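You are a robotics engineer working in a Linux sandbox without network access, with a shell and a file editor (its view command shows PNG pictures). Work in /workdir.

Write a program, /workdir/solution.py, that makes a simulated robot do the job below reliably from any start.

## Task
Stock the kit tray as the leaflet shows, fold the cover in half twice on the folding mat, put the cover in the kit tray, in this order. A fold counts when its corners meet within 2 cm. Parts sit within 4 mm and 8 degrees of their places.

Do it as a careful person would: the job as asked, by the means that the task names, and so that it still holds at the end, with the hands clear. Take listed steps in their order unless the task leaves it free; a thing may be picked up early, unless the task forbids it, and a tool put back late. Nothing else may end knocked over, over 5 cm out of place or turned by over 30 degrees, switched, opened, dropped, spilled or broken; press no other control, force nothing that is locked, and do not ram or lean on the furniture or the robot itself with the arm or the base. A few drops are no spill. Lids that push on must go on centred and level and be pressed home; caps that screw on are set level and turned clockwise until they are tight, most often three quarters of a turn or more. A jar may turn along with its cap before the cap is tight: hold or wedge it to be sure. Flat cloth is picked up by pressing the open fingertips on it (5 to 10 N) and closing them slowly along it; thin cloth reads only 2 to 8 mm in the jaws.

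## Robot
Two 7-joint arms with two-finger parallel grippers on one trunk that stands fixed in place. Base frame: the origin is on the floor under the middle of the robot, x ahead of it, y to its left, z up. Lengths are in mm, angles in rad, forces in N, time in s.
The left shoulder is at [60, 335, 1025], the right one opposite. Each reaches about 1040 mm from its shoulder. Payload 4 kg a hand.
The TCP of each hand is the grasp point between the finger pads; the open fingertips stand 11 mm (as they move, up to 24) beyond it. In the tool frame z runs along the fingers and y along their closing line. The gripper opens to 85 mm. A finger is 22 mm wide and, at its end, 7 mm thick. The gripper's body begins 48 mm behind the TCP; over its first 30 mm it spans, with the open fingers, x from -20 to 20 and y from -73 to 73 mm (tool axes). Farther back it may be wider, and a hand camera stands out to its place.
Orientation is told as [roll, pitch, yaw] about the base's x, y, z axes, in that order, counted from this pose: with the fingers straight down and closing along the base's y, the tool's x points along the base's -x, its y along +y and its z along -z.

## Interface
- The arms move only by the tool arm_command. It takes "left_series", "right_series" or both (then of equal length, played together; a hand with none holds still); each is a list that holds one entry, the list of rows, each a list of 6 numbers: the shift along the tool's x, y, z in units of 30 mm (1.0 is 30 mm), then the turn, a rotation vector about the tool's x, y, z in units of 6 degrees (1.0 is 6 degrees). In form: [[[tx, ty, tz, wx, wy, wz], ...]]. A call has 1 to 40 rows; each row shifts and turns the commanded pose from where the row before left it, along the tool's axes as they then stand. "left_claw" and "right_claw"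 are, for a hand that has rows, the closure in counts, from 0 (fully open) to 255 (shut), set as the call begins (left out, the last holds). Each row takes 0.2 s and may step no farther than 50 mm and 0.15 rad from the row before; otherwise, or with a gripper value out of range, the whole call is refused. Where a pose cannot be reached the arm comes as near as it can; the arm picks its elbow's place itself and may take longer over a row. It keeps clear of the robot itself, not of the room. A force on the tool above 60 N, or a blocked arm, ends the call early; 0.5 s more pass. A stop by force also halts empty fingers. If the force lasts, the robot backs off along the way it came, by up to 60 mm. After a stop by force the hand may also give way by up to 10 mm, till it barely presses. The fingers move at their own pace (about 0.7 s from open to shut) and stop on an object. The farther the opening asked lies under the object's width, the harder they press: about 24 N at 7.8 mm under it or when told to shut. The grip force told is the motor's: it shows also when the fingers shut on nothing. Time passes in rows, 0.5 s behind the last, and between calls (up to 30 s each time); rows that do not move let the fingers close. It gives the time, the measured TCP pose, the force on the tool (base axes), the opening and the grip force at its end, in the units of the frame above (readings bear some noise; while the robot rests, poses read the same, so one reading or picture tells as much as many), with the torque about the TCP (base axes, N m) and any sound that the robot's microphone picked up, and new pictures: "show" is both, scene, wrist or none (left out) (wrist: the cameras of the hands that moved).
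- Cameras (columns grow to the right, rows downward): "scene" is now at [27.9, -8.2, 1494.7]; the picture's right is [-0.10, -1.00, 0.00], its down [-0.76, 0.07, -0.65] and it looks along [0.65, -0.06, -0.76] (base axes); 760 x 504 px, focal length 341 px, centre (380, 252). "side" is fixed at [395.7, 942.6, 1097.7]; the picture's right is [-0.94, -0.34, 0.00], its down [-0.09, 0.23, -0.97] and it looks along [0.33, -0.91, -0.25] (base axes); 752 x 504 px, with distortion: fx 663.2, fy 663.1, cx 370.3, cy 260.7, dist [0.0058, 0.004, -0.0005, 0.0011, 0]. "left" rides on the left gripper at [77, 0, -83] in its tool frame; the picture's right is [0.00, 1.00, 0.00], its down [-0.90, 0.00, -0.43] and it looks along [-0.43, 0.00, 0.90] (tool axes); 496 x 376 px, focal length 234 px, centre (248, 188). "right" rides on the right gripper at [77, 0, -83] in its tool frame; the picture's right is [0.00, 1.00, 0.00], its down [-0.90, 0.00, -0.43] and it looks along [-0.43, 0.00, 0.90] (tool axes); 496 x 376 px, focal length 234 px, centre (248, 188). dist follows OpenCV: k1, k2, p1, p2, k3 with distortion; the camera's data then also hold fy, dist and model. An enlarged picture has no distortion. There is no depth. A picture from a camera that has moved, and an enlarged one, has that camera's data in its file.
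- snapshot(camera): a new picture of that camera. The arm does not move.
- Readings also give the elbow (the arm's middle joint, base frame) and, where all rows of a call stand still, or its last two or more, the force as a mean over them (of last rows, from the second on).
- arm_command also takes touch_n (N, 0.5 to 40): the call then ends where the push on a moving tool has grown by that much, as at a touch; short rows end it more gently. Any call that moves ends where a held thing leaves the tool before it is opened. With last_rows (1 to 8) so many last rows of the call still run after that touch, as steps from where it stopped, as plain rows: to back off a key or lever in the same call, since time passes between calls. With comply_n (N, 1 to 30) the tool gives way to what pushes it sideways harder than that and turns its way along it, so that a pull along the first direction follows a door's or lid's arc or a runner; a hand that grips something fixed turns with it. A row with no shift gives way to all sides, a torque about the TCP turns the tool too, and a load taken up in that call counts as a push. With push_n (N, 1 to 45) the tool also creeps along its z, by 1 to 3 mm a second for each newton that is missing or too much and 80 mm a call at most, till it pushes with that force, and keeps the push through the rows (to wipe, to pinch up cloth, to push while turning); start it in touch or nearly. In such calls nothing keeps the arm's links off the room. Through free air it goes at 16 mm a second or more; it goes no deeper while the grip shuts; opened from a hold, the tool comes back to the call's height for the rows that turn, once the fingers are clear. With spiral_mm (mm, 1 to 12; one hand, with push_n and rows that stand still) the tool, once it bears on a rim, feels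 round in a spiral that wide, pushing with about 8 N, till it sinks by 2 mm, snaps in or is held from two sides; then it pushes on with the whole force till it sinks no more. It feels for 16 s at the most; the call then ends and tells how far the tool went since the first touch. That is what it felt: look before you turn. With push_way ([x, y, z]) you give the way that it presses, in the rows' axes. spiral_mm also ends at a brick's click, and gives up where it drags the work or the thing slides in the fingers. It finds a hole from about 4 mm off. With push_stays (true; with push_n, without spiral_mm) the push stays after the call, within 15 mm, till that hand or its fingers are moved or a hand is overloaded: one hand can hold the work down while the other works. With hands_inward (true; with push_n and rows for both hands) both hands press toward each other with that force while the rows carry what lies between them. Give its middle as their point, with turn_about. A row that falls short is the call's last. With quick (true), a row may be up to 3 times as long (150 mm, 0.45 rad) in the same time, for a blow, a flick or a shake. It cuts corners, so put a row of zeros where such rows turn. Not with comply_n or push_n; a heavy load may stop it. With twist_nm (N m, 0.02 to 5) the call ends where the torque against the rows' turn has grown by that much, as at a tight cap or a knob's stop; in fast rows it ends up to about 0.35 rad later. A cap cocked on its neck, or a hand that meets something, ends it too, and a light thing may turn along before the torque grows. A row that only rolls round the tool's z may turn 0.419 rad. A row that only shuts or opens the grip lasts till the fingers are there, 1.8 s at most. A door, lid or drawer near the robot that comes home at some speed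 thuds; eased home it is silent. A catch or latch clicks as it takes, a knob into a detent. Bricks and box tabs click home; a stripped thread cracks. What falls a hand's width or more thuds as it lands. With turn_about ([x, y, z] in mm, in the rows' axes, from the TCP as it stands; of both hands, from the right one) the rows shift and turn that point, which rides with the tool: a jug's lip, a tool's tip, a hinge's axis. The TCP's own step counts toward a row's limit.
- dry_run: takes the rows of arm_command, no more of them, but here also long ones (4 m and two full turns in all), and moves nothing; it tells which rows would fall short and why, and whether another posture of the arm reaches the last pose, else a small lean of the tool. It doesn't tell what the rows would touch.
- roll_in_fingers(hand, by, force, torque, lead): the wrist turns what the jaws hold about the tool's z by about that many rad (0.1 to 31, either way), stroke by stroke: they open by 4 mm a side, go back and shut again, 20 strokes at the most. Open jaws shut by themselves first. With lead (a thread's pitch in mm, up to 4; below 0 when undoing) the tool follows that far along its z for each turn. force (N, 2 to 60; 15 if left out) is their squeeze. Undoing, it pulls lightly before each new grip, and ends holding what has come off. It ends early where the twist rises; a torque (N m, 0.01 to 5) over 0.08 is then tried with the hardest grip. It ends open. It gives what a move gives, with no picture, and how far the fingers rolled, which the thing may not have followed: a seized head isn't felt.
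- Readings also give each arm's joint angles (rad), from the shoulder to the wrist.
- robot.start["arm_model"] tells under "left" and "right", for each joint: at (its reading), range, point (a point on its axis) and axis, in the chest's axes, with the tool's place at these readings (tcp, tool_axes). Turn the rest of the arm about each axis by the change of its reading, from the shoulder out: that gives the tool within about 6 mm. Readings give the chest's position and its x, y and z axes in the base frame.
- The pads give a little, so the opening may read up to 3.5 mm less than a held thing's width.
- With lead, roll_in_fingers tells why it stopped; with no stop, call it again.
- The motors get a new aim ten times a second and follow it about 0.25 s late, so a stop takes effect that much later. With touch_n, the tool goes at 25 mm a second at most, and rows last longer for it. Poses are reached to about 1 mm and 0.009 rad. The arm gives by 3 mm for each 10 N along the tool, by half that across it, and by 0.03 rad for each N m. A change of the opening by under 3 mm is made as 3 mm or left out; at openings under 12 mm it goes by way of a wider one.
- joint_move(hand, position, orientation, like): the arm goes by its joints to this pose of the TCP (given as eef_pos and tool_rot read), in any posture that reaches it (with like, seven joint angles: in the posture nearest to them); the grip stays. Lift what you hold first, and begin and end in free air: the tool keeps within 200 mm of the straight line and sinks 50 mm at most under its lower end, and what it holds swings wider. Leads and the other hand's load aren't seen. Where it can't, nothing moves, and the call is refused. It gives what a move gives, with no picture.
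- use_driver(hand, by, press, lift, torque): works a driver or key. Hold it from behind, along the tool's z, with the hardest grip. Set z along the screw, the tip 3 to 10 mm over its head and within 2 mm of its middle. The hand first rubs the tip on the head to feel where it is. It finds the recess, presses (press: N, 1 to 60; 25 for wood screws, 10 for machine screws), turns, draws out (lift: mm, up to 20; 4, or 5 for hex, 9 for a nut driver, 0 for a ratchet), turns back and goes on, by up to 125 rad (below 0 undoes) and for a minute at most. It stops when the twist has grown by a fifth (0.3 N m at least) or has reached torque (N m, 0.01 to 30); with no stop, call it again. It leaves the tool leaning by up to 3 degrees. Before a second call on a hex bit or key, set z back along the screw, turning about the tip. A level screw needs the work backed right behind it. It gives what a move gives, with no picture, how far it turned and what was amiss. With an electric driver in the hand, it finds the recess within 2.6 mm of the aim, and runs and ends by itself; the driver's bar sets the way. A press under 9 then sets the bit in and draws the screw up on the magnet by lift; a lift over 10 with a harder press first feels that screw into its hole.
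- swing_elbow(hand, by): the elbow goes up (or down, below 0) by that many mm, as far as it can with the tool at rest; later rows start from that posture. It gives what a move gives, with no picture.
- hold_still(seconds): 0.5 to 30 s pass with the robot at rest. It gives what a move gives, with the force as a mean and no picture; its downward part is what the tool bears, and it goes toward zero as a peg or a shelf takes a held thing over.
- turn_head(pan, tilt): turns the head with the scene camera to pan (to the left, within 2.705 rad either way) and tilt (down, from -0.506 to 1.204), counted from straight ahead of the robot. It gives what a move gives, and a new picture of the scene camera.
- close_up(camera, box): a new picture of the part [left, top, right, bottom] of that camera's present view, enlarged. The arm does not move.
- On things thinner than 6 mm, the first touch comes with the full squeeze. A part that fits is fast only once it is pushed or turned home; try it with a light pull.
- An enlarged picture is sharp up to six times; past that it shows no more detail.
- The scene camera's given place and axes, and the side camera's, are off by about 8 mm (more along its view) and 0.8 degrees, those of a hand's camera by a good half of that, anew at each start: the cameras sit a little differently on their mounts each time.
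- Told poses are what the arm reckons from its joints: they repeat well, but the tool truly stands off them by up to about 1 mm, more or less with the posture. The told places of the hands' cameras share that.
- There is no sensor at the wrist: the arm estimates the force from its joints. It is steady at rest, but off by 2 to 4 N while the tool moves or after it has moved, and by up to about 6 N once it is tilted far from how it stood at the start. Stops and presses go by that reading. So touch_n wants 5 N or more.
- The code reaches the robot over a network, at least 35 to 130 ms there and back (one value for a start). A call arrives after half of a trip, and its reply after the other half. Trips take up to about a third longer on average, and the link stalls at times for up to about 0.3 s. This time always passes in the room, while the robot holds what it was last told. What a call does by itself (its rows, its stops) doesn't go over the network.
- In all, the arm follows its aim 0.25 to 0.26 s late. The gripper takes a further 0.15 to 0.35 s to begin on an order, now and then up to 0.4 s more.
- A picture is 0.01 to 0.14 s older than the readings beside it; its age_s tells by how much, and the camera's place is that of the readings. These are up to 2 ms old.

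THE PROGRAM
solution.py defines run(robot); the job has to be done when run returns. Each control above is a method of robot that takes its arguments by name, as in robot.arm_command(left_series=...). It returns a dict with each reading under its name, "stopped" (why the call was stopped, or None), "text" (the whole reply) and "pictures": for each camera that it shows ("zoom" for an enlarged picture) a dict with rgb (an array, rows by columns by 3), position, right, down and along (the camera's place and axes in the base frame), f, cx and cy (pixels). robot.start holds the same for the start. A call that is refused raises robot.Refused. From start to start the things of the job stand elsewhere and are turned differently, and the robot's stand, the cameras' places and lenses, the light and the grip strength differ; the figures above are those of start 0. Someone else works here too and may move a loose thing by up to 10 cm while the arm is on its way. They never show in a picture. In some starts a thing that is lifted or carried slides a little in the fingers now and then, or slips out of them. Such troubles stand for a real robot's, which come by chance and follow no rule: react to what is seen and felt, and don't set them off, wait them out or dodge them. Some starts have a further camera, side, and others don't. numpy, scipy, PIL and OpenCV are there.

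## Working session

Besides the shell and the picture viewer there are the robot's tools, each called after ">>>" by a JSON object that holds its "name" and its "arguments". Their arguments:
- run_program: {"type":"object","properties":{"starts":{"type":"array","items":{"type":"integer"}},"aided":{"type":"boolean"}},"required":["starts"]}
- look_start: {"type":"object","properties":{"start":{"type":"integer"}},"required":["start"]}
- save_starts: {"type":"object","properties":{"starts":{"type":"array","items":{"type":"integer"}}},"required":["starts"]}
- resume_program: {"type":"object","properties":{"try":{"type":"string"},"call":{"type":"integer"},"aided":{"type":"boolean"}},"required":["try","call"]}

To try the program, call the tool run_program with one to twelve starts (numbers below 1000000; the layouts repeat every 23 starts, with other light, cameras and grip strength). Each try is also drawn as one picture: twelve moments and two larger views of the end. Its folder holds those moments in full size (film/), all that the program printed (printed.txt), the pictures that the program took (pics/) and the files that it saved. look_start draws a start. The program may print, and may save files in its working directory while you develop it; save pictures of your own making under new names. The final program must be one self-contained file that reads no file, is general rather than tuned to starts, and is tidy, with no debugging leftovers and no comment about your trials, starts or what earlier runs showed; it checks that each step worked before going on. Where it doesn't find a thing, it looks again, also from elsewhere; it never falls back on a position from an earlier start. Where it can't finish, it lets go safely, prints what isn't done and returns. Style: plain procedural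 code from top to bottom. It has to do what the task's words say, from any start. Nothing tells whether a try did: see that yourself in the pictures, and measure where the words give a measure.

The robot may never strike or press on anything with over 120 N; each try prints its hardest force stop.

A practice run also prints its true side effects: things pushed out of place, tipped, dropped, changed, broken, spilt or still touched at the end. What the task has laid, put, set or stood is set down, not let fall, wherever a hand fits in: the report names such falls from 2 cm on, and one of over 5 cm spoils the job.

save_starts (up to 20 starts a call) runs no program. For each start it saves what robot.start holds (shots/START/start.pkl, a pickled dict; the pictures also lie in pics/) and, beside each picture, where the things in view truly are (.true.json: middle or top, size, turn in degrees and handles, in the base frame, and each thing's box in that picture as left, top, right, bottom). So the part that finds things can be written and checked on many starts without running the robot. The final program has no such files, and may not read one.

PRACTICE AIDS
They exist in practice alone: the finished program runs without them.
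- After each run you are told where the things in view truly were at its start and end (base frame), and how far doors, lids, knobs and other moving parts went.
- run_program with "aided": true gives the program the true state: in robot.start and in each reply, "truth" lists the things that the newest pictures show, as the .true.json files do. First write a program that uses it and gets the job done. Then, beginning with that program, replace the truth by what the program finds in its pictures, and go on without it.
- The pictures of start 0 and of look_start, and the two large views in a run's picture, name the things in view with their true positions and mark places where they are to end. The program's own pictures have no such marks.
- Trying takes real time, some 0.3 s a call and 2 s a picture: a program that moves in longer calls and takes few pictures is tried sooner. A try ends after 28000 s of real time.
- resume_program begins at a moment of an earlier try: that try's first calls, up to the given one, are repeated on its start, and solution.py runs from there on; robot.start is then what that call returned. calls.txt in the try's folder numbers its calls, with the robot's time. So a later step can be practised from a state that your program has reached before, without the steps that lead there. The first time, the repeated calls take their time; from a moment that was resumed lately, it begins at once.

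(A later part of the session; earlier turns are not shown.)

```bash
cd /workdir; cat dev/cloth.py dev/exp5.py
```

```text
def mat_top():
    return room["table"] + MAT_TOP


def is_cover(rgb):
    return (tint(rgb, 0, 2) > 0.2) & (tint(rgb, 1, 2) > 0.14) & (abs(tint(rgb, 0, 1) - 0.13) < 0.15)


def cover_outline(picture, low, high):
    """The cover's outline on the mat's level, anticlockwise with a point every 2 mm, or None."""
    grid = lattice(low, high, 1.0)
    yellow = np.uint8(is_cover(cv2.blur(plan_view(picture, grid, mat_top() + 1.5), (3, 3))))
    contours = cv2.findContours(cv2.morphologyEx(yellow, cv2.MORPH_OPEN, np.ones((3, 3))), cv2.RETR_EXTERNAL, cv2.CHAIN_APPROX_NONE)[0]
    contour = max(contours, key=cv2.contourArea, default=None)
    if contour is None or cv2.contourArea(contour) < 1500:
        return None
    points = grid[contour[:, 0, 1], contour[:, 0, 0]]
    points = sum(np.roll(points, shift, axis=0) for shift in range(-2, 3)) / 5
    points = points[::1 if cv2.contourArea(np.float32(points), oriented=True) > 0 else -1]
    run = np.r_[0, np.cumsum(np.linalg.norm(np.diff(points, axis=0), axis=1))]
    return np.column_stack([np.interp(np.arange(0, run[-1], 2.0), run, values) for values in points.T])


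def area(outline):
    return cv2.contourArea(np.float32(outline))


def cross(a, b):
    return a[..., 0] * b[..., 1] - a[..., 1] * b[..., 0]


def tips_of(outline):
    """The outline's pointed places: where they are, their two legs, and how far they are from a crisp right angle."""
    angles, tips = 0, []
    for span in (20, 10):
        back, ahead = np.roll(outline, span, axis=0) - outline, np.roll(outline, -span, axis=0) - outline
        angles = angles + np.arctan2(cross(ahead, back), (ahead * back).sum(1)) % (2 * np.pi) / 2
    for index in np.flatnonzero((angles < 2.45) & (angles == minimum_filter1d(angles, 25, mode="wrap"))):
        legs, middles, bend = [], [], 0.0
        for side in (-1, 1):
            points = outline[(index + side * np.arange(4, 26)) % len(outline)]
            way, across = np.linalg.svd(points - points.mean(0))[2]
            legs.append(way * np.sign(way @ (points[-1] - points[0])))
            middles.append(points.mean(0))
            bend += np.std(points @ across)
        apex = middles[0] + legs[0] * cross(middles[1] - middles[0], legs[1]) / (cross(legs[0], legs[1]) + 1e-9)
        blunt = norm(apex - outline[index])
        flaw = bend / 3 + max(blunt - 2, 0) / 8 + abs(np.arccos(legs[0] @ legs[1]) - np.pi / 2) / 0.5
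        tips.append(dict(place=apex if blunt < 5 else outline[index], legs=legs, flaw=min(flaw, 3),
                         outward=-unit(unit(back[index]) + unit(ahead[index]))))
    return tips


def view_cover(robot):
    """The cover's outline as the scene camera shows it, looking wider if it is not wholly on the mat."""
    for spare in (40, 250):
        low, high = room["mat"][:2] - MAT_SIZE / 2 - spare, room["mat"][:2] + MAT_SIZE / 2 + spare + 30
        picture = zoom_on(robot, "scene", room["scene"], at_level([low, high, (low[0], high[1]), (high[0], low[1])], mat_top()))
        outline = cover_outline(picture, low, high)
        if outline is not None and (spare > 40 or (outline.min(0) > low + 3).all() and (outline.max(0) < high - 4).all()):
            return outline
    raise RuntimeError("the cover was not found")


def see_cover(robot):
    move(robot, {hand: parked(hand) for hand in HANDS}, grip={hand: EDGE_PINCH[0] for hand in HANDS})
    return view_cover(robot)


def corners_of(outline):
    """Near right, far right, far left and near left corner of the four straight sides that fit the outline best."""
    centre, _, degrees = cv2.minAreaRect(np.float32(outline))
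    local = base_to_local(np.r_[centre, wrap(np.radians(degrees), np.pi / 2)], outline)
    ends, lines = [np.argmax(local @ way) for way in ((-1, -1), (1, -1), (1, 1), (-1, 1))], []
    for first, last in zip(ends, np.roll(ends, -1)):
        points = outline[(first + np.int32(np.linspace(0.12, 0.88, 40) * ((last - first) % len(outline)))) % len(outline)]
        lines.append(cv2.fitLine(np.float32(points), cv2.DIST_L1, 0, 0.01, 0.01).reshape(2, 2))
    return np.array([point + way * cross(other - point, along) / (cross(way, along) + 1e-9)
                     for (way, point), (along, other) in zip(lines, np.roll(lines, 1, axis=0))], float)


def sides_of(corners):
    """Lengths of the right, far, left and near side."""
    return np.linalg.norm(np.roll(corners, -1, axis=0) - corners, axis=1)


def raggedness(outline, corners):
    """How far the outline strays from the four-sided figure at most."""
    strays = [abs(cv2.pointPolygonTest(np.float32(corners), point.tolist(), True)) for point in outline[::2]]
    return max(max(strays), np.linalg.norm(corners[:, None] - outline, axis=-1).min(1).max() * 0.7)


def plan_pinch(hand, place, outward, closing=None, kind=EDGE_PINCH):
    """The best way to pinch a tip or an edge, with the jaws closing as nearly as may be along the given bearing."""
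    jaws, inset = kind
    plan = dict(place=place, outward=outward, jaws=jaws, cost=np.inf, pose=None)
    closing = bearing(outward) if closing is None else closing
    for change in sorted(0.2 * np.arange(-8, 9), key=abs):
        way, off = closing + change, wrap(closing + change - bearing(outward))
        if abs(off) > 1.25 or abs(change) > plan["cost"]:
            continue
        across = heading(way + np.pi / 2)
        spot = place - inset * heading(way) + 14 * np.clip(off / 0.7, -1, 1) * across
        pose = reaching(hand, at_level(spot, mat_top() + 80), yaw_for(hand, way), across, most=0.8, tip=tip_length(jaws))
        if pose is not None and abs(change) + 1.5 * norm(pose[4:]) < plan["cost"]:
            lean = norm(pose[4:])
            plan.update(cost=abs(change) + 1.5 * lean, pose=shifted(pose, *unit(pose[4:]) * min(30 * lean, 6), 11 * np.sin(lean) - 80))
    if outside(room["mat"], MAT_SIZE, place) > 0 and place[0] < room["mat"][0] - MAT_SIZE[0] / 2:
        plan["cost"] += 3
    return plan


def arms_gap(plans):
    """The least distance between the two hands and forearms, with the elbows up."""
    lines = []
    for hand, plan in plans.items():
        wrist = plan["pose"][:3] - WRIST_TO_TCP * axes(plan["pose"])[:, 2]
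        lines.append(np.linspace([plan["pose"][:3], wrist - FOREARM * forearm_way(hand, wrist)], wrist, 8).reshape(-1, 3))
    return np.linalg.norm(lines[0][:, None] - lines[1], axis=-1).min()


def edge_near(picture, place, outward):
    """The cover's outermost point near the place, or None if the cover does not end there."""
    grid = lattice(place - 42, place + 42.5, 1.0)
    yellow = cv2.morphologyEx(np.uint8(is_cover(plan_view(picture, grid, mat_top() + 2))), cv2.MORPH_OPEN, np.ones((3, 3)))
    points = grid[(yellow > 0) & (np.linalg.norm(grid - place, axis=-1) < 42)] - place
    if len(points) < 50:
        return None
    best = points[np.argmax(points @ outward - 0.3 * abs(cross(points, outward)))]
    return place + best if norm(best) < 36 else None


def grips_cloth(hand):
    return 0.7 < opening(hand) < 20


def pinch_once(robot, hand, plan, attempt):
    found = edge_near(snap(robot, hand), plan["place"], plan["outward"])
    LOG('edge', hand, plan["place"], found)
    if found is None:
        return None
    pose = shifted(plan["pose"], *(found - plan["place"] - 7 * attempt * plan["outward"]))
    if not move(robot, {hand: [shifted(pose, z=30), shifted(pose, z=4 + plan["jaws"] / 20)]}):
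        return None
    press = dict(push_n=float(8 + attempt + np.clip(now[hand + "_force"][2], -2, 4)), push_way=(axes(pose).T @ -UP).tolist())
    stay(robot, [hand], 7, **press)
    stay(robot, [hand], 4, grip={hand: 0}, **press)
    SHOW(robot, hand)
    return opening(hand) > 1.2


def pinch(robot, plans):
    """Look at each spot from close by, press the open fingertips on it and close them. True if each hand holds."""
    if any(plan["pose"] is None for plan in plans.values()):
        return False
    if not move(robot, {hand: shifted(plan["pose"], z=90) for hand, plan in plans.items()}, rest=2,
                grip={hand: plan["jaws"] for hand, plan in plans.items()}):
        return False
    for hand, plan in plans.items():
        for attempt in range(3):
            holds = pinch_once(robot, hand, plan, attempt)
            if holds:
                break
            if holds is None or attempt == 2:
                return False
            move(robot, {hand: shifted(here(hand), z=6)}, rest=2, grip={hand: plan["jaws"]})
            move(robot, {hand: shifted(plan["pose"], z=90)}, rest=2)
    return True


def held_at(hand, place, height, yaw):
    """The pose that holds the pinched cloth this high over the mat."""
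    return reaching(hand, at_level(place, mat_top() + height), yaw, tip=tip_length(0))


def pinch_point(hand):
    place, tool = measured(hand)
    return place + tip_length(0) * tool[:, 2]


def carry_cloth(robot, routes, **options):
    """Move the pinches along (x, y, height, yaw) routes; True if that worked and the cloth is still held."""
    goals = {hand: [held_at(hand, point[:2], *point[2:]) for point in route] for hand, route in routes.items()}
    if any(pose is None for poses in goals.values() for pose in poses):
        LOG('no reach', routes)
        return False
    return move(robot, goals, **options) and all(grips_cloth(hand) for hand in routes)


def lay_down(robot, places, stroke, height):
    """Lower the pinches to their places, let go, and stroke the ends that were held flat."""
    def skimming(hand, place):
        pose = held_at(hand, place, 15, here(hand)[3])
        return shifted(pose, z=mat_top() + height - hand_points(pose, 24)[:, 2].min())

    if not (move(robot, {hand: skimming(hand, place) for hand, place in places.items()}, step=10) and all(map(grips_cloth, places))):
        return False
    LOG('laid', [pinch_point(hand) for hand in places])
    stay(robot, places, 3, grip={hand: 24 for hand in places})
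    SHOW(robot, *places)
    move(robot, {hand: skimming(hand, place + stroke) for hand, place in places.items()}, step=10)
    SHOW(robot, *places)
    move(robot, {hand: held_at(hand, place + stroke, 90, here(hand)[3]) for hand, place in places.items()})
    return True


def give_up_hold(robot):
    """Bring down whatever the hands still hold of the cover, over the mat, and let go."""
    holding = list(filter(grips_cloth, HANDS))
    for hand in sorted(HANDS, key=lambda name: (name in holding, name == "left")):
        point, yaw = pinch_point(hand), here(hand)[3]
        if holding and hand == holding[0] and (point[2] > mat_top() + 80 or outside(room["mat"], MAT_SIZE, point) > 40):
            x, y = room["mat"][:2] - vec(50, 30)
            carry_cloth(robot, {hand: [(*point[:2], 350, yaw), (x, y - 60, 480, yaw), (x, y - 60, 400, yaw), (x, y + 60, 30, yaw)]})
        stay(robot, [hand], 3, grip={hand: EDGE_PINCH[0]})
        carry_cloth(robot, {hand: [(*pinch_point(hand)[:2], max(120, pinch_point(hand)[2] - mat_top()), yaw)]})
        move(robot, {hand: parked(hand)})


def trail_out(robot, outline):
    """Hang the cover from the left hand and trail it over the mat; its last tip is a corner, which the right hand takes."""
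    middle = outline.mean(0)
    tips = tips_of(outline) + [dict(place=point, outward=unit(point - middle), flaw=4) for point in outline[::40]]
    plans = [plan_pinch("left", tip["place"], tip["outward"]) for tip in tips]
    costs = [plan["cost"] + tip["flaw"] + 1.5 * max(tip["outward"] @ unit(middle), 0) * (tip["flaw"] > 1) for plan, tip in zip(plans, tips)]
    if not pinch(robot, {"left": plans[np.argmin(costs + 1.5 * CHANCE.random(len(costs)))]}):
        return False
    x, y = room["mat"][0] - 60, min(room["mat"][1] - 220, 10)
    if not carry_cloth(robot, {"left": [(*pinch_point("left")[:2], 150, here("left")[3]), (x, y + 40, 560, np.pi)]}, rest=4):
        return False
    route = [(x, y + dy, height, np.pi) for dy, height in ((-10, 520), (130, 400), (340, 200), (500, 70))]
    if not carry_cloth(robot, {"left": route}, step=35):
        return False
    outline, held = view_cover(robot), pinch_point("left")[:2]
    end = outline[np.argmax(np.linalg.norm(outline - held, axis=1))]
    tips = [tip for tip in tips_of(outline) if norm(tip["place"] - held) > norm(end - held) - 20]
    tip = min(tips, key=lambda tip: tip["flaw"], default=dict(place=end, outward=unit(end - held)))
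    return pinch(robot, {"right": plan_pinch("right", tip["place"], tip["outward"])})


def take_edge(robot, outline, last):
    """Pinch the two tips that look most like the ends of one edge, but not the two that were held last."""
    tips, options = tips_of(outline), []
    for first in tips:
        for second in tips:
            line = second["place"] - first["place"]
            fit = (abs(norm(line) - COVER_SIZE + 6) / 20 + (1.2, 0)).min()
            known = [any(norm(tip["place"] - point) < 60 for point in last) for tip in (first, second)]
            if fit < 3.5 and line[1] < 100 and not all(known):
                flaws = [tip["flaw"] + min(3 * min(norm(leg - way) for leg in tip["legs"]), 2)
                         for tip, way in ((first, unit(line)), (second, -unit(line)))]
                options.append((fit + sum(min(flaw, 1.5) if was else flaw for flaw, was in zip(flaws, known)), first, second))
    best = 7.5, None
    for cost, first, second in sorted(options, key=lambda option: option[0])[:6]:
        plans, across = {}, bearing(second["place"] - first["place"]) + np.pi / 2
        for hand, tip in zip(HANDS, (first, second)):
            off = np.clip(wrap(across - bearing(tip["outward"]), np.pi), -0.9, 0.9)
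            plans[hand] = plan_pinch(hand, tip["place"], tip["outward"], bearing(tip["outward"]) + off)
            cost += plans[hand]["cost"] / 2
        if cost < best[0] and arms_gap(plans) > 150:
            best = cost, plans
    LOG('tips', [(np.int32(t["place"]).tolist(), round(float(t["flaw"]), 1)) for t in tips], 'best', round(best[0], 1), [p["place"] for p in (best[1] or {}).values()])
    return best[1] is not None and pinch(robot, best[1])


def lay_out(robot, square):
    """Draw the cover taut between the hands and drag it up over the table's near edge onto the mat."""
    points = {hand: pinch_point(hand)[:2] for hand in HANDS}
    line = points["left"] - points["right"]
    yaws = {hand: here(hand)[3] + wrap(np.pi / 2 - bearing(line)) for hand in HANDS}
    yaws = {hand: yaw + square * wrap(np.pi / 2 - yaw, np.pi) for hand, yaw in yaws.items()}
    yaws = {hand: home_yaw(hand) + np.clip(yaw - home_yaw(hand), -2.2, 2.2) for hand, yaw in yaws.items()}
    near, middle = room["mat"][0] - MAT_SIZE[0] / 2, room["mat"][1] - 30

    def abreast(width, *points):
        return {hand: [(near + x, middle + side * width / 2, height, yaws[hand]) for x, height in points]
                for hand, side in zip(HANDS, (1, -1))}

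    routes = {hand: [(*points[hand] - side * 10 * unit(line), 110, here(hand)[3])] + route
              for (hand, route), side in zip(abreast(max(norm(line) - 25, 200), (60, 420)).items(), (1, -1))}
    if not carry_cloth(robot, routes, rest=2):
        return None
    carry_cloth(robot, abreast(535, (60, 420)), step=3, touch_n=5)
    width = norm(pinch_point("left") - pinch_point("right")) - 12
    LOG('width', width)
    if not all(map(grips_cloth, HANDS)):
        return None
    far, middle = (390, middle - 35) if 280 < width < 335 else (338, middle if width < 430 else middle + 25)
    carry_cloth(robot, abreast(width, (60, 420), (-110, 420), (-110, 110), (far - 130, 60), (far - 25, 28)), step=35)
    places = {hand: vec(*route[0][:2]) for hand, route in abreast(width, (far, 0)).items()}
    return list(places.values()) if all(map(grips_cloth, HANDS)) and lay_down(robot, places, vec(STROKE, 0), 5) else None


def lies_flat(outline):
    corners = corners_of(outline)
    sides = sides_of(corners).reshape(2, 2)
    excess = sides - (COVER_SIZE if sides[0, 0] < sides[0, 1] else COVER_SIZE[::-1])
    LOG('quad', corners.astype(int).tolist(), sides.ravel(), 'ragged %.1f' % raggedness(outline, corners))
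    return (raggedness(outline, corners) < 16 and -12 < excess.min() and excess.max() < 28
            and outside(room["mat"], MAT_SIZE, corners[[0, 3]]).max() < 6 and abs(bearing(corners[1] - corners[0])) < 0.2)


def spread_cover(robot):
    """Open the cover until it lies flat on the mat, square to the robot; gives its corners."""
    last, streak = None, 0
    for attempt in range(ROUNDS):
        TAG('spread', attempt)
        outline = see_cover(robot)
        if lies_flat(outline):
            return corners_of(outline)
        if area(outline) > 0.35 * COVER_SIZE.prod() and streak < 5 and take_edge(robot, outline, last or []):
            last, streak = lay_out(robot, True), streak + 1
        elif not any(map(grips_cloth, HANDS)) and trail_out(robot, outline):
            last, streak = lay_out(robot, False), 0
        else:
            last = None
        if last is None:
            give_up_hold(robot)
    raise RuntimeError("the cover could not be spread out")


def fold_over(robot, plans, shifts, stroke, height):
    """Pinch the cover and carry each pinch over in an arc, by its shift."""
    if not pinch(robot, plans):
        return False
    starts = {hand: pinch_point(hand)[:2] for hand in plans}
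    arc = [(0.04, 0.1), (0.25, 0.3), (0.5, 0.42), (0.75, 0.3), (0.93, 0.11)]
    routes = {hand: [(*starts[hand] + shift * part, norm(shift) * rise, here(hand)[3]) for part, rise in arc]
              for hand, shift in shifts.items()}
    if not carry_cloth(robot, routes, step=25):
        return False
    SHOW(robot, *plans)
    return lay_down(robot, {hand: starts[hand] + shifts[hand] for hand in plans}, stroke * unit(sum(shifts.values())), height)


def first_fold(robot, corners):
    """Both hands lay the near corners on the far ones."""
    sides, plans, shifts = sides_of(corners), {}, {}
    depth = COVER_SIZE[int(sides[0] > sides[1])]
    for hand, near, far, other in (("left", *corners[[3, 2, 0]]), ("right", *corners[[0, 1, 3]])):
        plans[hand] = plan_pinch(hand, near, -unit(unit(far - near) + unit(other - near)), bearing(near - far))
        shifts[hand] = unit(far - near) * (min(norm(far - near), depth) - 50)
    return fold_over(robot, plans, shifts, STROKE, 7)


def second_fold(robot, corners):
    """The left hand lays the left end on the right one."""
    right, left = corners[[0, 3]] * (1 - FOLD2[2]) + corners[[1, 2]] * FOLD2[2]
    plan = plan_pinch("left", left, unit(left - right), kind=FOLD2[:2])
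    reach = FOLD2[1] + FOLD2[0] / 2 - 4
    return fold_over(robot, {"left": plan}, {"left": unit(right - left) * (norm(right - left) - FOLD2[1] - FOLD2[0] / 2 - reach)}, reach + 13, 10)


def stow_cover(robot, corners):
    """The right hand takes all layers at the open end and trails the cover into the tray's large bay."""
    right, left = corners[:2].mean(0), corners[2:].mean(0)
    if not pinch(robot, {"right": plan_pinch("right", right, unit(right - left), kind=STOW)}):
        return False
    start, yaw, reach = pinch_point("right")[:2], here("right")[3], STOW[1] + STOW[0] / 2 - 4
    length = norm(right - left) - reach
    if not carry_cloth(robot, {"right": [(*start, 40, yaw), (*start + unit(left - right) * length * 0.6, length, yaw),
                                         (*start + unit(left - right) * length * 0.6, length + 70, yaw)]}, step=25):
        return False
    SHOW(robot, "scene")
    yaw += wrap(room["tray"][2] + np.pi / 2 - bearing(left - right))
    end = reach - norm(right - left) / 2
    route = [(*local_to_base(room["tray"], (40, end + dy)), height, yaw) for dy, height in
             ((length + 10, length + 70), (length + 10, length + 15), (length - 20, length - 12), (25, 45))]
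    if not carry_cloth(robot, {"right": route}, step=22):
        return False
    return lay_down(robot, {"right": local_to_base(room["tray"], (40, end))}, -(reach + 5) * heading(room["tray"][2] + np.pi / 2), 13)


ROUNDS, STROKE, FOLD2, STOW = 6, 36, None, None
def run(robot):
    global FOLD2, STOW
    robot = Spy(robot); begin(robot)
    k = int(abs(now['left_eef_pos'][1] * 10 + now['right_eef_pos'][2] * 10))
    FOLD2 = [(36, 9, 0.6), (32, 21, 0.6)][k % 2]; STOW = [(44, 28), (60, 36)][k // 2 % 2]
    try:
        survey(robot)
        LOG('ROOM', {k: v for k, v in room.items() if k not in ('arm_model', 'scene')})
        LOG('MODE', FOLD2, STOW)
        room["scene"] = developed("scene", face_head(robot, room["mat"][:2] - vec(0, 30)))
        corners = spread_cover(robot)
        for name, step in (('fold 1', first_fold), ('fold 2', second_fold), ('stow', stow_cover)):
            TAG(name)
            if not step(robot, corners):
                print(name, 'failed'); give_up_hold(robot); break
            if name == 'stow':
                move(robot, {'right': parked('right')})
                zoom_on(robot, 'scene', room['scene'], at_level(local_to_base(room['tray'], lattice((-170, -170), (171, 171), 340).reshape(-1, 2)), 760))
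                break
            outline = see_cover(robot); lies_flat(outline); corners = corners_of(outline)
    except RuntimeError as e:
        print('not done', e)
```

```bash
cd /workdir; cat dev/vision.py dev/survey.py
```

```text
def camera_axes(picture):
    return np.column_stack([picture["right"], picture["down"], picture["along"]])


def corrected(picture, error):
    frame = camera_axes(picture)
    right, down, along = (frame @ turn(error[3:] / 1000)).T
    return dict(picture, position=picture["position"] + frame @ error[:3], right=right, down=down, along=along)


def developed(camera, picture):
    """The picture with its camera's mounting error and colour cast taken out."""
    rgb = np.asarray(picture["rgb"], np.float32) * np.float32(room["gain"][camera])
    return dict(corrected(picture, room["error"][camera]), rgb=rgb)


def snap(robot, camera):
    return developed(camera, robot.snapshot(camera=camera)["pictures"][camera])


def zoom_on(robot, camera, picture, points):
    pixels = project(picture, points).reshape(-1, 2)
    size = np.array(picture["rgb"].shape[1::-1])
    low, high = np.clip(pixels.min(0), 0, size - 40), np.clip(pixels.max(0), 40, size)
    box = [int(value) for value in (*low, *np.maximum(high, low + 40))]
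    return developed(camera, robot.close_up(camera=camera, box=box)["pictures"]["zoom"])


def project(picture, points):
    local = (np.asarray(points, float) - picture["position"]) @ camera_axes(picture)
    return local[..., :2] / np.maximum(local[..., 2:], 1.0) * picture["f"] + [picture["cx"], picture["cy"]]


def sight_line(picture, pixels):
    local = (np.asarray(pixels, float) - [picture["cx"], picture["cy"]]) / picture["f"]
    return local @ camera_axes(picture)[:, :2].T + picture["along"]


def on_level(picture, pixels, z):
    line = sight_line(picture, pixels)
    return picture["position"] + line * (z - picture["position"][2]) / line[..., 2:]


def at_level(points, z):
    points = np.asarray(points, float)[..., :2]
    return np.concatenate([points, np.full(points.shape[:-1] + (1,), float(z))], -1)


def colours_at(picture, points):
    pixels = (project(picture, points) - 0.5).astype(np.float32)
    return cv2.remap(picture["rgb"], pixels[..., 0], pixels[..., 1], cv2.INTER_LINEAR)


def lattice(low, high, cell):
    return np.stack(np.meshgrid(*[np.arange(a, b, cell) for a, b in zip(low, high)], indexing="ij"), -1)


def plan_view(picture, grid, z):
    return colours_at(picture, at_level(grid, z))


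def peak(scores):
    return np.unravel_index(np.argmax(scores), scores.shape)


def tint(rgb, first, second):
    return (rgb[..., first] - rgb[..., second]) / (rgb[..., first] + rgb[..., second] + 10)


def is_table(rgb):
    return (tint(rgb, 1, 0) > 0.1) & (tint(rgb, 2, 0) > 0.04) & (rgb[..., 1] > 25)


def is_pale(rgb):
    return (tint(rgb, 1, 0) < 0.08) & (tint(rgb, 0, 2) < 0.2) & (rgb[..., 1] > 55)


def is_webbing(rgb):
    return (tint(rgb, 1, 0) > 0.08) & (tint(rgb, 1, 2) > 0.035)


def is_red(rgb):
    return (tint(rgb, 0, 1) > 0.25) & (tint(rgb, 1, 2) < 0.17)


def local_to_base(frame, points):
    points = np.asarray(points, float)
    return frame[:2] + points[..., :1] * heading(frame[2]) + points[..., 1:2] * heading(frame[2] + np.pi / 2)


def base_to_local(frame, points):
    return (np.asarray(points, float)[..., :2] - frame[:2]) @ np.column_stack(
        [heading(frame[2]), heading(frame[2] + np.pi / 2)])


def outside(frame, size, points):
    return (np.abs(base_to_local(frame, points)) - size / 2).max(-1)


def table_level(pictures):
    """Roughly the table's height: just under the level at which the pictures agree best on what stands on it."""
    def agreement(z):
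        views = np.array([plan_view(picture, lattice(*WORKSPACE, 8.0), z) for picture in pictures])
        table, other = is_table(views).sum(0), (is_pale(views) | (tint(views, 0, 2) > 0.3)).sum(0)
        return (table * (table - 1)).sum() / ((table * (table - 1 + other)).sum() + 1)

    return max(np.arange(600.0, 900.0, 8.0), key=agreement) - 8


def find_rectangle(pictures, size, z, beside=None):
    """Frame of the pale rectangle of this size that stands out from the table, or None."""
    grid, offsets = lattice(*WORKSPACE, 6.0), lattice((-360, -360), (361, 361), 6.0)
    views = np.array([plan_view(picture, grid, z) for picture in pictures])
    pale, table = is_pale(views).sum(0), is_table(views).sum(0)
    bare = cv2.findNonZero(cv2.erode(np.uint8(table > pale), np.ones((3, 3))))
    if bare is None:
        return None
    top = cv2.dilate(cv2.fillConvexPoly(np.zeros(table.shape, np.uint8), cv2.convexHull(bare), 1), np.ones((7, 7)))
    evidence = np.float32(top * (pale - table) / np.maximum(pale + table, 1))
    if beside is not None:
        evidence[outside(beside, MAT_SIZE, grid) < 10] = 0
    best = 0.3, None
    for yaw in np.arange(-0.36, 0.37, 0.06):
        beyond = outside(vec(0, 0, yaw), size, offsets)
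        inner, outer = (cv2.filter2D(evidence, -1, np.float32(band / band.sum()), borderType=cv2.BORDER_CONSTANT)
                        for band in (abs(beyond + 24) < 20, abs(beyond - 13) < 11))
        score = np.maximum(inner, 0) * (0.5 - outer / 2)
        if score.max() > best[0]:
            best = score.max(), np.r_[grid[peak(score)], yaw]
    return best[1]


def rim_points(picture, frame, size, z, span, raised):
    """Rows of [column, row, axis, side] where a pale rectangle's edge shows against the table."""
    found = []
    for axis, side in ((0, 1), (0, -1), (1, 1), (1, -1)):
        if raised and side * base_to_local(frame, picture["position"])[axis] > size[axis] / 2:
            continue
        along, across = np.arange(22 - size[1 - axis] / 2, size[1 - axis] / 2 - 21, 6.0), np.arange(-span, span, 0.25)
        local = np.zeros((len(along), len(across), 2))
        local[..., axis], local[..., 1 - axis] = side * (size[axis] / 2 + across), along[:, None]
        points = at_level(local_to_base(frame, local), z)
        for line, row in zip(points, cv2.blur(colours_at(picture, points), (5, 1))):
            table = is_table(row)
            change = np.flatnonzero(~table[:-1] & table[1:])
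            if len(change) != 1 or not 14 <= change[0] < len(row) - 16:
                continue
            line, row = line[change[0] - 14:change[0] + 16], row[change[0] - 14:change[0] + 16]
            top = np.argmax(row[:15, 0]) if raised else 0
            bright, dark = row[top, 0] if raised else row[:5, 0].mean(), row[-5:, 0].mean()
            if is_pale(row[top]) and is_table(row[-1]) and bright > 1.4 * dark:
                index = top + np.clip((row[top:, 0] - dark) / (bright - dark) * 2 - 0.5, 0, 1).sum() - 0.5
                found.append(np.r_[project(picture, line[0] + index * (line[1] - line[0])), axis, side])
    return np.reshape(found, (-1, 4))


def rim_misses(picture, marks, frame, size, z):
    local = base_to_local(frame, on_level(picture, marks[:, :2], z))
    axis = marks[:, 2].astype(int)
    return marks[:, 3] * local[np.arange(len(marks)), axis] - size[axis] / 2


def fit_rim(pictures, frame, size, z, raised):
    """The rectangle's frame refined from its edges, or None if they do not show where they should."""
    for span in (20, 9):
        marks = [rim_points(picture, frame, size, z, span, raised) for picture in pictures]
        if min(sum((found[:, 2] == axis).sum() for found in marks) for axis in (0, 1)) < 6:
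            return None
        fit = least_squares(lambda state: np.concatenate([rim_misses(picture, found, state, size, z)
                                                          for picture, found in zip(pictures, marks)]),
                            frame, loss="soft_l1", f_scale=0.5, x_scale=[1, 1, 0.005])
        frame = fit.x
    return frame if np.median(np.abs(fit.fun)) < 1 else None


def ring_mean(image, cell, inner, outer):
    reach = int(outer / cell) * cell
    radius = np.linalg.norm(lattice((-reach, -reach), (reach + 0.1, reach + 0.1), cell), axis=-1)
    ring = np.float32((radius >= inner) & (radius <= outer))
    return cv2.filter2D(np.float32(image), -1, ring / ring.sum())


def round_scores(picture, kind, grid, z):
    """How well the top of a spool, coil or reel fits at each point of a grid with 2 mm cells."""
    view, radius = plan_view(picture, grid, z), PARTS[kind][0] / 2
    face = is_webbing(view) if kind == "coil" else is_pale(view)
    dark = 1 - ring_mean(view[..., 1], 2, 0, 4) / (ring_mean(view[..., 1], 2, 9, 14) + 1)
    alone = 1 - 0.7 * ring_mean(face, 2, radius + 2, radius + 6)
    return np.clip(dark / 0.6, 0, 1) * ring_mean(face, 2, 9, radius - 2) ** 2 * alone


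def hole_in(picture, guess, span=4.0, plane=np.eye(3)):
    """Centre and half axes of the hole near the guess, as they appear in the plane's x and y, or None."""
    def light(points):
        return colours_at(picture, guess + points @ plane[:, :2].T)[..., 1]

    grid = lattice((-span - 9, -span - 9), (span + 9.1, span + 9.1), 0.5)
    shade = np.log(light(grid) + 8)
    step = (ring_mean(shade, 0.5, 6.5, 8.5) - ring_mean(shade, 0.5, 3.5, 5.5)) * (np.abs(grid).max(-1) <= span)
    centre, ways, radii = grid[peak(step)], heading(np.arange(48) * np.pi / 24).T, np.arange(3.0, 9.0, 0.04)
    terms = np.column_stack([np.ones(48), ways, ways[:, 0] ** 2 - ways[:, 1] ** 2])
    for _ in range(2):
        slope = np.diff(cv2.GaussianBlur(light(centre + ways[:, None] * radii[:, None]), (41, 1), 7), axis=1)
        edge = radii[np.argmax(slope, axis=1)]
        fit = least_squares(lambda shape: terms @ shape - edge, vec(HOLE, 0, 0, 0), loss="soft_l1", f_scale=0.08)
        centre = centre + fit.x[1:3]
    if step.max() < 0.15 or np.percentile(np.abs(fit.fun), 60) > 0.6:
        return None
    return guess + plane[:, :2] @ centre, fit.x[0] + fit.x[3], fit.x[0] - fit.x[3]


def red_outline(picture):
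    red = cv2.morphologyEx(np.uint8(is_red(cv2.blur(picture["rgb"], (2, 2)))), cv2.MORPH_OPEN, np.ones((3, 3), np.uint8))
    count, labels, stats, _ = cv2.connectedComponentsWithStats(cv2.dilate(red, np.ones((5, 5), np.uint8)))
    if count < 2 or stats[1:, 4].max() < 200:
        return None
    rows, columns = np.nonzero((labels == 1 + np.argmax(stats[1:, 4])) & (red > 0))
    return cv2.convexHull(np.int32(np.column_stack([columns, rows])))[:, 0] * 1.0


def box_misses(picture, outline, top, frame):
    """How far, in mm, a box with this top centre and these axes overlaps the outline in 24 directions."""
    width, height, _ = PARTS["box"]
    corners = top + (lattice((0, 0, 0), (2, 2, 2), 1).reshape(-1, 3) - [0.5, 0.5, 1]) * [width, BOX_LENGTH, height] @ frame.T
    ways = heading(np.arange(24) * np.pi / 12)
    depth = (top - picture["position"]) @ picture["along"]
    return ((project(picture, corners) @ ways).max(0) - (outline @ ways).max(0) - 1.3) * depth / picture["f"] - 0.4


def find_box(pictures, z):
    """Frame of the standing tack box (yaw across its width) whose top is on this level, or None."""
    fits = []
    for picture in pictures:
        outline = red_outline(picture)
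        for yaw in np.arange(0 if outline is None else 3) * np.pi / 3:
            fits.append(least_squares(lambda state: box_misses(picture, outline, at_level(state, z), turn(UP * state[2])),
                                      np.r_[on_level(picture, outline.mean(0), z - 20)[:2], yaw],
                                      loss="soft_l1", x_scale=[1, 1, 0.03], max_nfev=25))
    best = min(fits, key=lambda fit: fit.cost, default=None)
    return best.x if best is not None and np.percentile(np.abs(best.fun), 80) < 2.5 else None


def find_parts(pictures):
    """The parts that stand outside the tray, each as (kind, frame)."""
    grid, parts = lattice((380, -950), (1050, 500), 2.0), []
    loose = (outside(room["tray"], TRAY_SIZE, grid) > 8) & (grid[..., 0] < room["tray"][0] + 130)
    scores = {kind: loose * sum(cv2.dilate(round_scores(picture, kind, grid, room["table"] + PARTS[kind][1]), np.ones((3, 3)))
                                for picture in pictures) for kind in ("spool", "coil", "reel")}
    while len(parts) < 5:
        wanted = [kind for kind in scores if sum(k == kind for k, _ in parts) < sum(step[0] == kind for step in KIT)]
        kind = max(wanted, key=lambda name: scores[name].max())
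        if scores[kind].max() < 1.25:
            break
        place = grid[peak(cv2.GaussianBlur(scores[kind], (0, 0), 1))]
        parts.append((kind, np.r_[place, 0]))
        for score in scores.values():
            score[np.linalg.norm(grid - place, axis=-1) < 36] = 0
    box = find_box(pictures, room["table"] + PARTS["box"][1])
    return parts + [("box", box)] * int(box is not None and outside(room["tray"], TRAY_SIZE, box) > 8)


def calibrate(shots, spans, parts=()):
    """Fit the cameras' mounting errors, the mat, the tray and the table's height to edges and holes."""
    holes = [(PARTS[kind][1], frame[:2]) for kind, frame in parts if kind != "box"]
    state = np.concatenate([room["error"][camera] for camera in CAMERAS]
                           + [room["mat"], room["tray"], [room["table"]]] + [place for _, place in holes])
    spread = np.r_[[3] * 3, [5] * 3, [3] * 3, [5] * 3, [5, 5, 10], [9] * 3]

    def view(state, camera, picture):
        return corrected(picture, state[6 * CAMERAS.index(camera):][:6] - room["error"][camera])

    def rims(state):
        return (state[18:21], MAT_SIZE, state[24] + MAT_TOP), (state[21:24], TRAY_SIZE, state[24] + TRAY_RIM)

    def hole_top(state, index):
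        return np.r_[state[25 + 2 * index:27 + 2 * index], state[24] + holes[index][0]]

    def misses(state):
        found = [0.3 * state[:18] / spread, 0.003 * (state - first)[18:]]
        for (camera, picture), edges, spots in zip(shots, marks, sightings):
            picture = view(state, camera, picture)
            found += [0.3 * rim_misses(picture, edge, *rim) for edge, rim in zip(edges, rims(state))]
            found += [project(picture, hole_top(state, index)) - pixel for index, pixel in spots]
        return np.concatenate(found)

    first, shots = state, [(camera, developed(camera, picture)) for camera, picture in shots]
    for span in spans:
        marks, sightings = [], []
        for camera, picture in shots:
            picture = view(state, camera, picture)
            marks.append([rim_points(picture, *rim, span, raised) for raised, rim in enumerate(rims(state))])
            spots = [(index, hole_in(picture, hole_top(state, index))) for index in range(len(holes))]
            sightings.append([(index, project(picture, hole[0])) for index, hole in spots
                              if hole is not None and abs(hole[1] - HOLE) + abs(hole[2] - HOLE) < 1.5])
        scale = np.r_[spread, [3, 3, 0.01] * 2, [3] * (len(state) - 24)]
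        state = least_squares(misses, state, loss="soft_l1", f_scale=span / 30, x_scale=scale, max_nfev=15).x
    room.update(error=dict(zip(CAMERAS, state[:18].reshape(3, 6))), mat=state[18:21], tray=state[21:24], table=state[24])
    return np.median(np.abs(misses(state)))


def balance_colours(shots):
    grid = lattice(*WORKSPACE, 6.0)
    grey = (outside(room["mat"], MAT_SIZE, grid) < -15) | (outside(room["tray"], TRAY_SIZE, grid) < -30)
    for camera in CAMERAS:
        rgb = np.concatenate([plan_view(developed(camera, picture), grid, room["table"])[grey]
                              for name, picture in shots if name == camera])
        rgb = rgb[is_pale(rgb) & (rgb.max(1) < 245)]
        if len(rgb) > 200:
            room["gain"][camera] = room["gain"][camera] * np.median(rgb[:, 1:2] / rgb, axis=0)


def right_edge(pictures):
    """The y at which the table ends on the right; a wall may stand anywhere beyond it."""
    grid = lattice((room["tray"][0] - 260, -1100), (room["tray"][0] + 40, room["tray"][1]), 3.0)
    table = is_table(np.array([plan_view(picture, grid, room["table"]) for picture in pictures])).any(0)
    ends = [grid[0, np.argmax(np.convolve(row, np.ones(4), "same") > 3), 1] for row in table if row.sum() > 8]
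    return float(np.median(ends)) if ends else room["wall"]


def over_tray(x, y, z, yaw, lean=0.0):
    """A pose of the right hand given in the tray's frame, leaning towards its camera's side."""
    yaw += room["tray"][2]
    return np.r_[local_to_base(room["tray"], (x, y)), room["table"] + z, yaw, -lean * heading(yaw)]


def parked(hand):
    return vec(430, 600 if hand == "left" else -300, room["table"] + 260, home_yaw(hand), 0, 0)


def face_head(robot, place):
    pan = bearing(place[:2] - vec(30, 0))
    return note(robot.turn_head(pan=pan, tilt=0.83))["pictures"]["scene"]


def find_mat_and_tray(shots):
    pictures = [developed(camera, picture) for camera, picture in shots]
    table = table_level(pictures)
    mat = find_rectangle(pictures, MAT_SIZE, table)
    tray = None if mat is None else find_rectangle(pictures, TRAY_SIZE, table + 15, mat)
    if tray is not None:
        room.update(mat=mat, tray=tray, table=table)
    return tray is not None


def survey(robot):
    """Look at the table from several sides, calibrate the cameras on it and list the loose parts."""
    shots = [(camera, robot.start["pictures"][camera]) for camera in CAMERAS]
    sides = [0, 500, -500]
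    while not find_mat_and_tray(shots):
        if not sides:
            raise RuntimeError("the folding mat and the kit tray were not found")
        shots.append(("scene", face_head(robot, vec(720, sides.pop(0)))))
    room["wall"] = room["tray"][1] - 300
    room["scene"] = face_head(robot, room["mat"][:2] - vec(0, 120))
    mat, table, shots = room["mat"], room["table"], []
    lefts = [reaching("left", vec(mat[0] + x, mat[1] + y, table + z), yaw, least=lean) for x, y, z, yaw, lean in
             ((-70, 150, 280, 1.6, 0), (-130, 120, 290, 3.1, 0.35), (-150, 200, 170, 3.1, 0.2), (-70, 0, 280, 4.6, 0))]
    rights = [over_tray(*pose) for pose in ((-200, 110, 300, -1.57), (-265, -150, 300, -3.14, 0.3), (-200, 0, 170, -3.14, 0.25),
                                            (-200, -50, 290, -4.6), (-265, 150, 300, -3.14, 0.3))]
    for left, right in zip(lefts + [None], rights):
        move(robot, {"left": parked("left") if left is None else left, "right": right}, rest=2, grip={"left": 85, "right": 85})
        shots += [(hand, robot.snapshot(camera=hand)["pictures"][hand]) for hand in ("right", "left")[:1 + (left is not None)]]
    shots.append(("scene", robot.snapshot(camera="scene")["pictures"]["scene"]))
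    find_mat_and_tray(shots)
    balance_colours(shots)
    calibrate(shots, (36, 24, 14))
    views = [developed(camera, picture) for camera, picture in shots if camera == "right"]
    if calibrate(shots, (9, 9), find_parts(views)) > 0.6:
        raise RuntimeError("the cameras could not be calibrated on the mat and the tray")
    views = [developed(camera, picture) for camera, picture in shots if camera == "right"]
    room.update(wall=right_edge(views), parts=find_parts(views))


def look_again(robot, height=300):
    """Find the tray and the loose parts anew, from four places above them."""
    views = []
    for x, y in ((-275, -150), (-275, 0), (-275, 170), (-130, 0)):
        pose = over_tray(x, y, height, -np.pi, 0.3)
        pose[1] = max(pose[1], room["wall"] + 150)
        move(robot, {"right": pose}, rest=2, grip={"right": 85})
        views.append(snap(robot, "right"))
    level = room["table"] + TRAY_RIM
    for tray in (room["tray"], find_rectangle(views, TRAY_SIZE, level, room["mat"])):
        tray = None if tray is None else fit_rim(views, tray, TRAY_SIZE, level, True)
        if tray is not None:
            room["tray"] = tray
            break
    room["parts"] = find_parts(views)
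    return views
```

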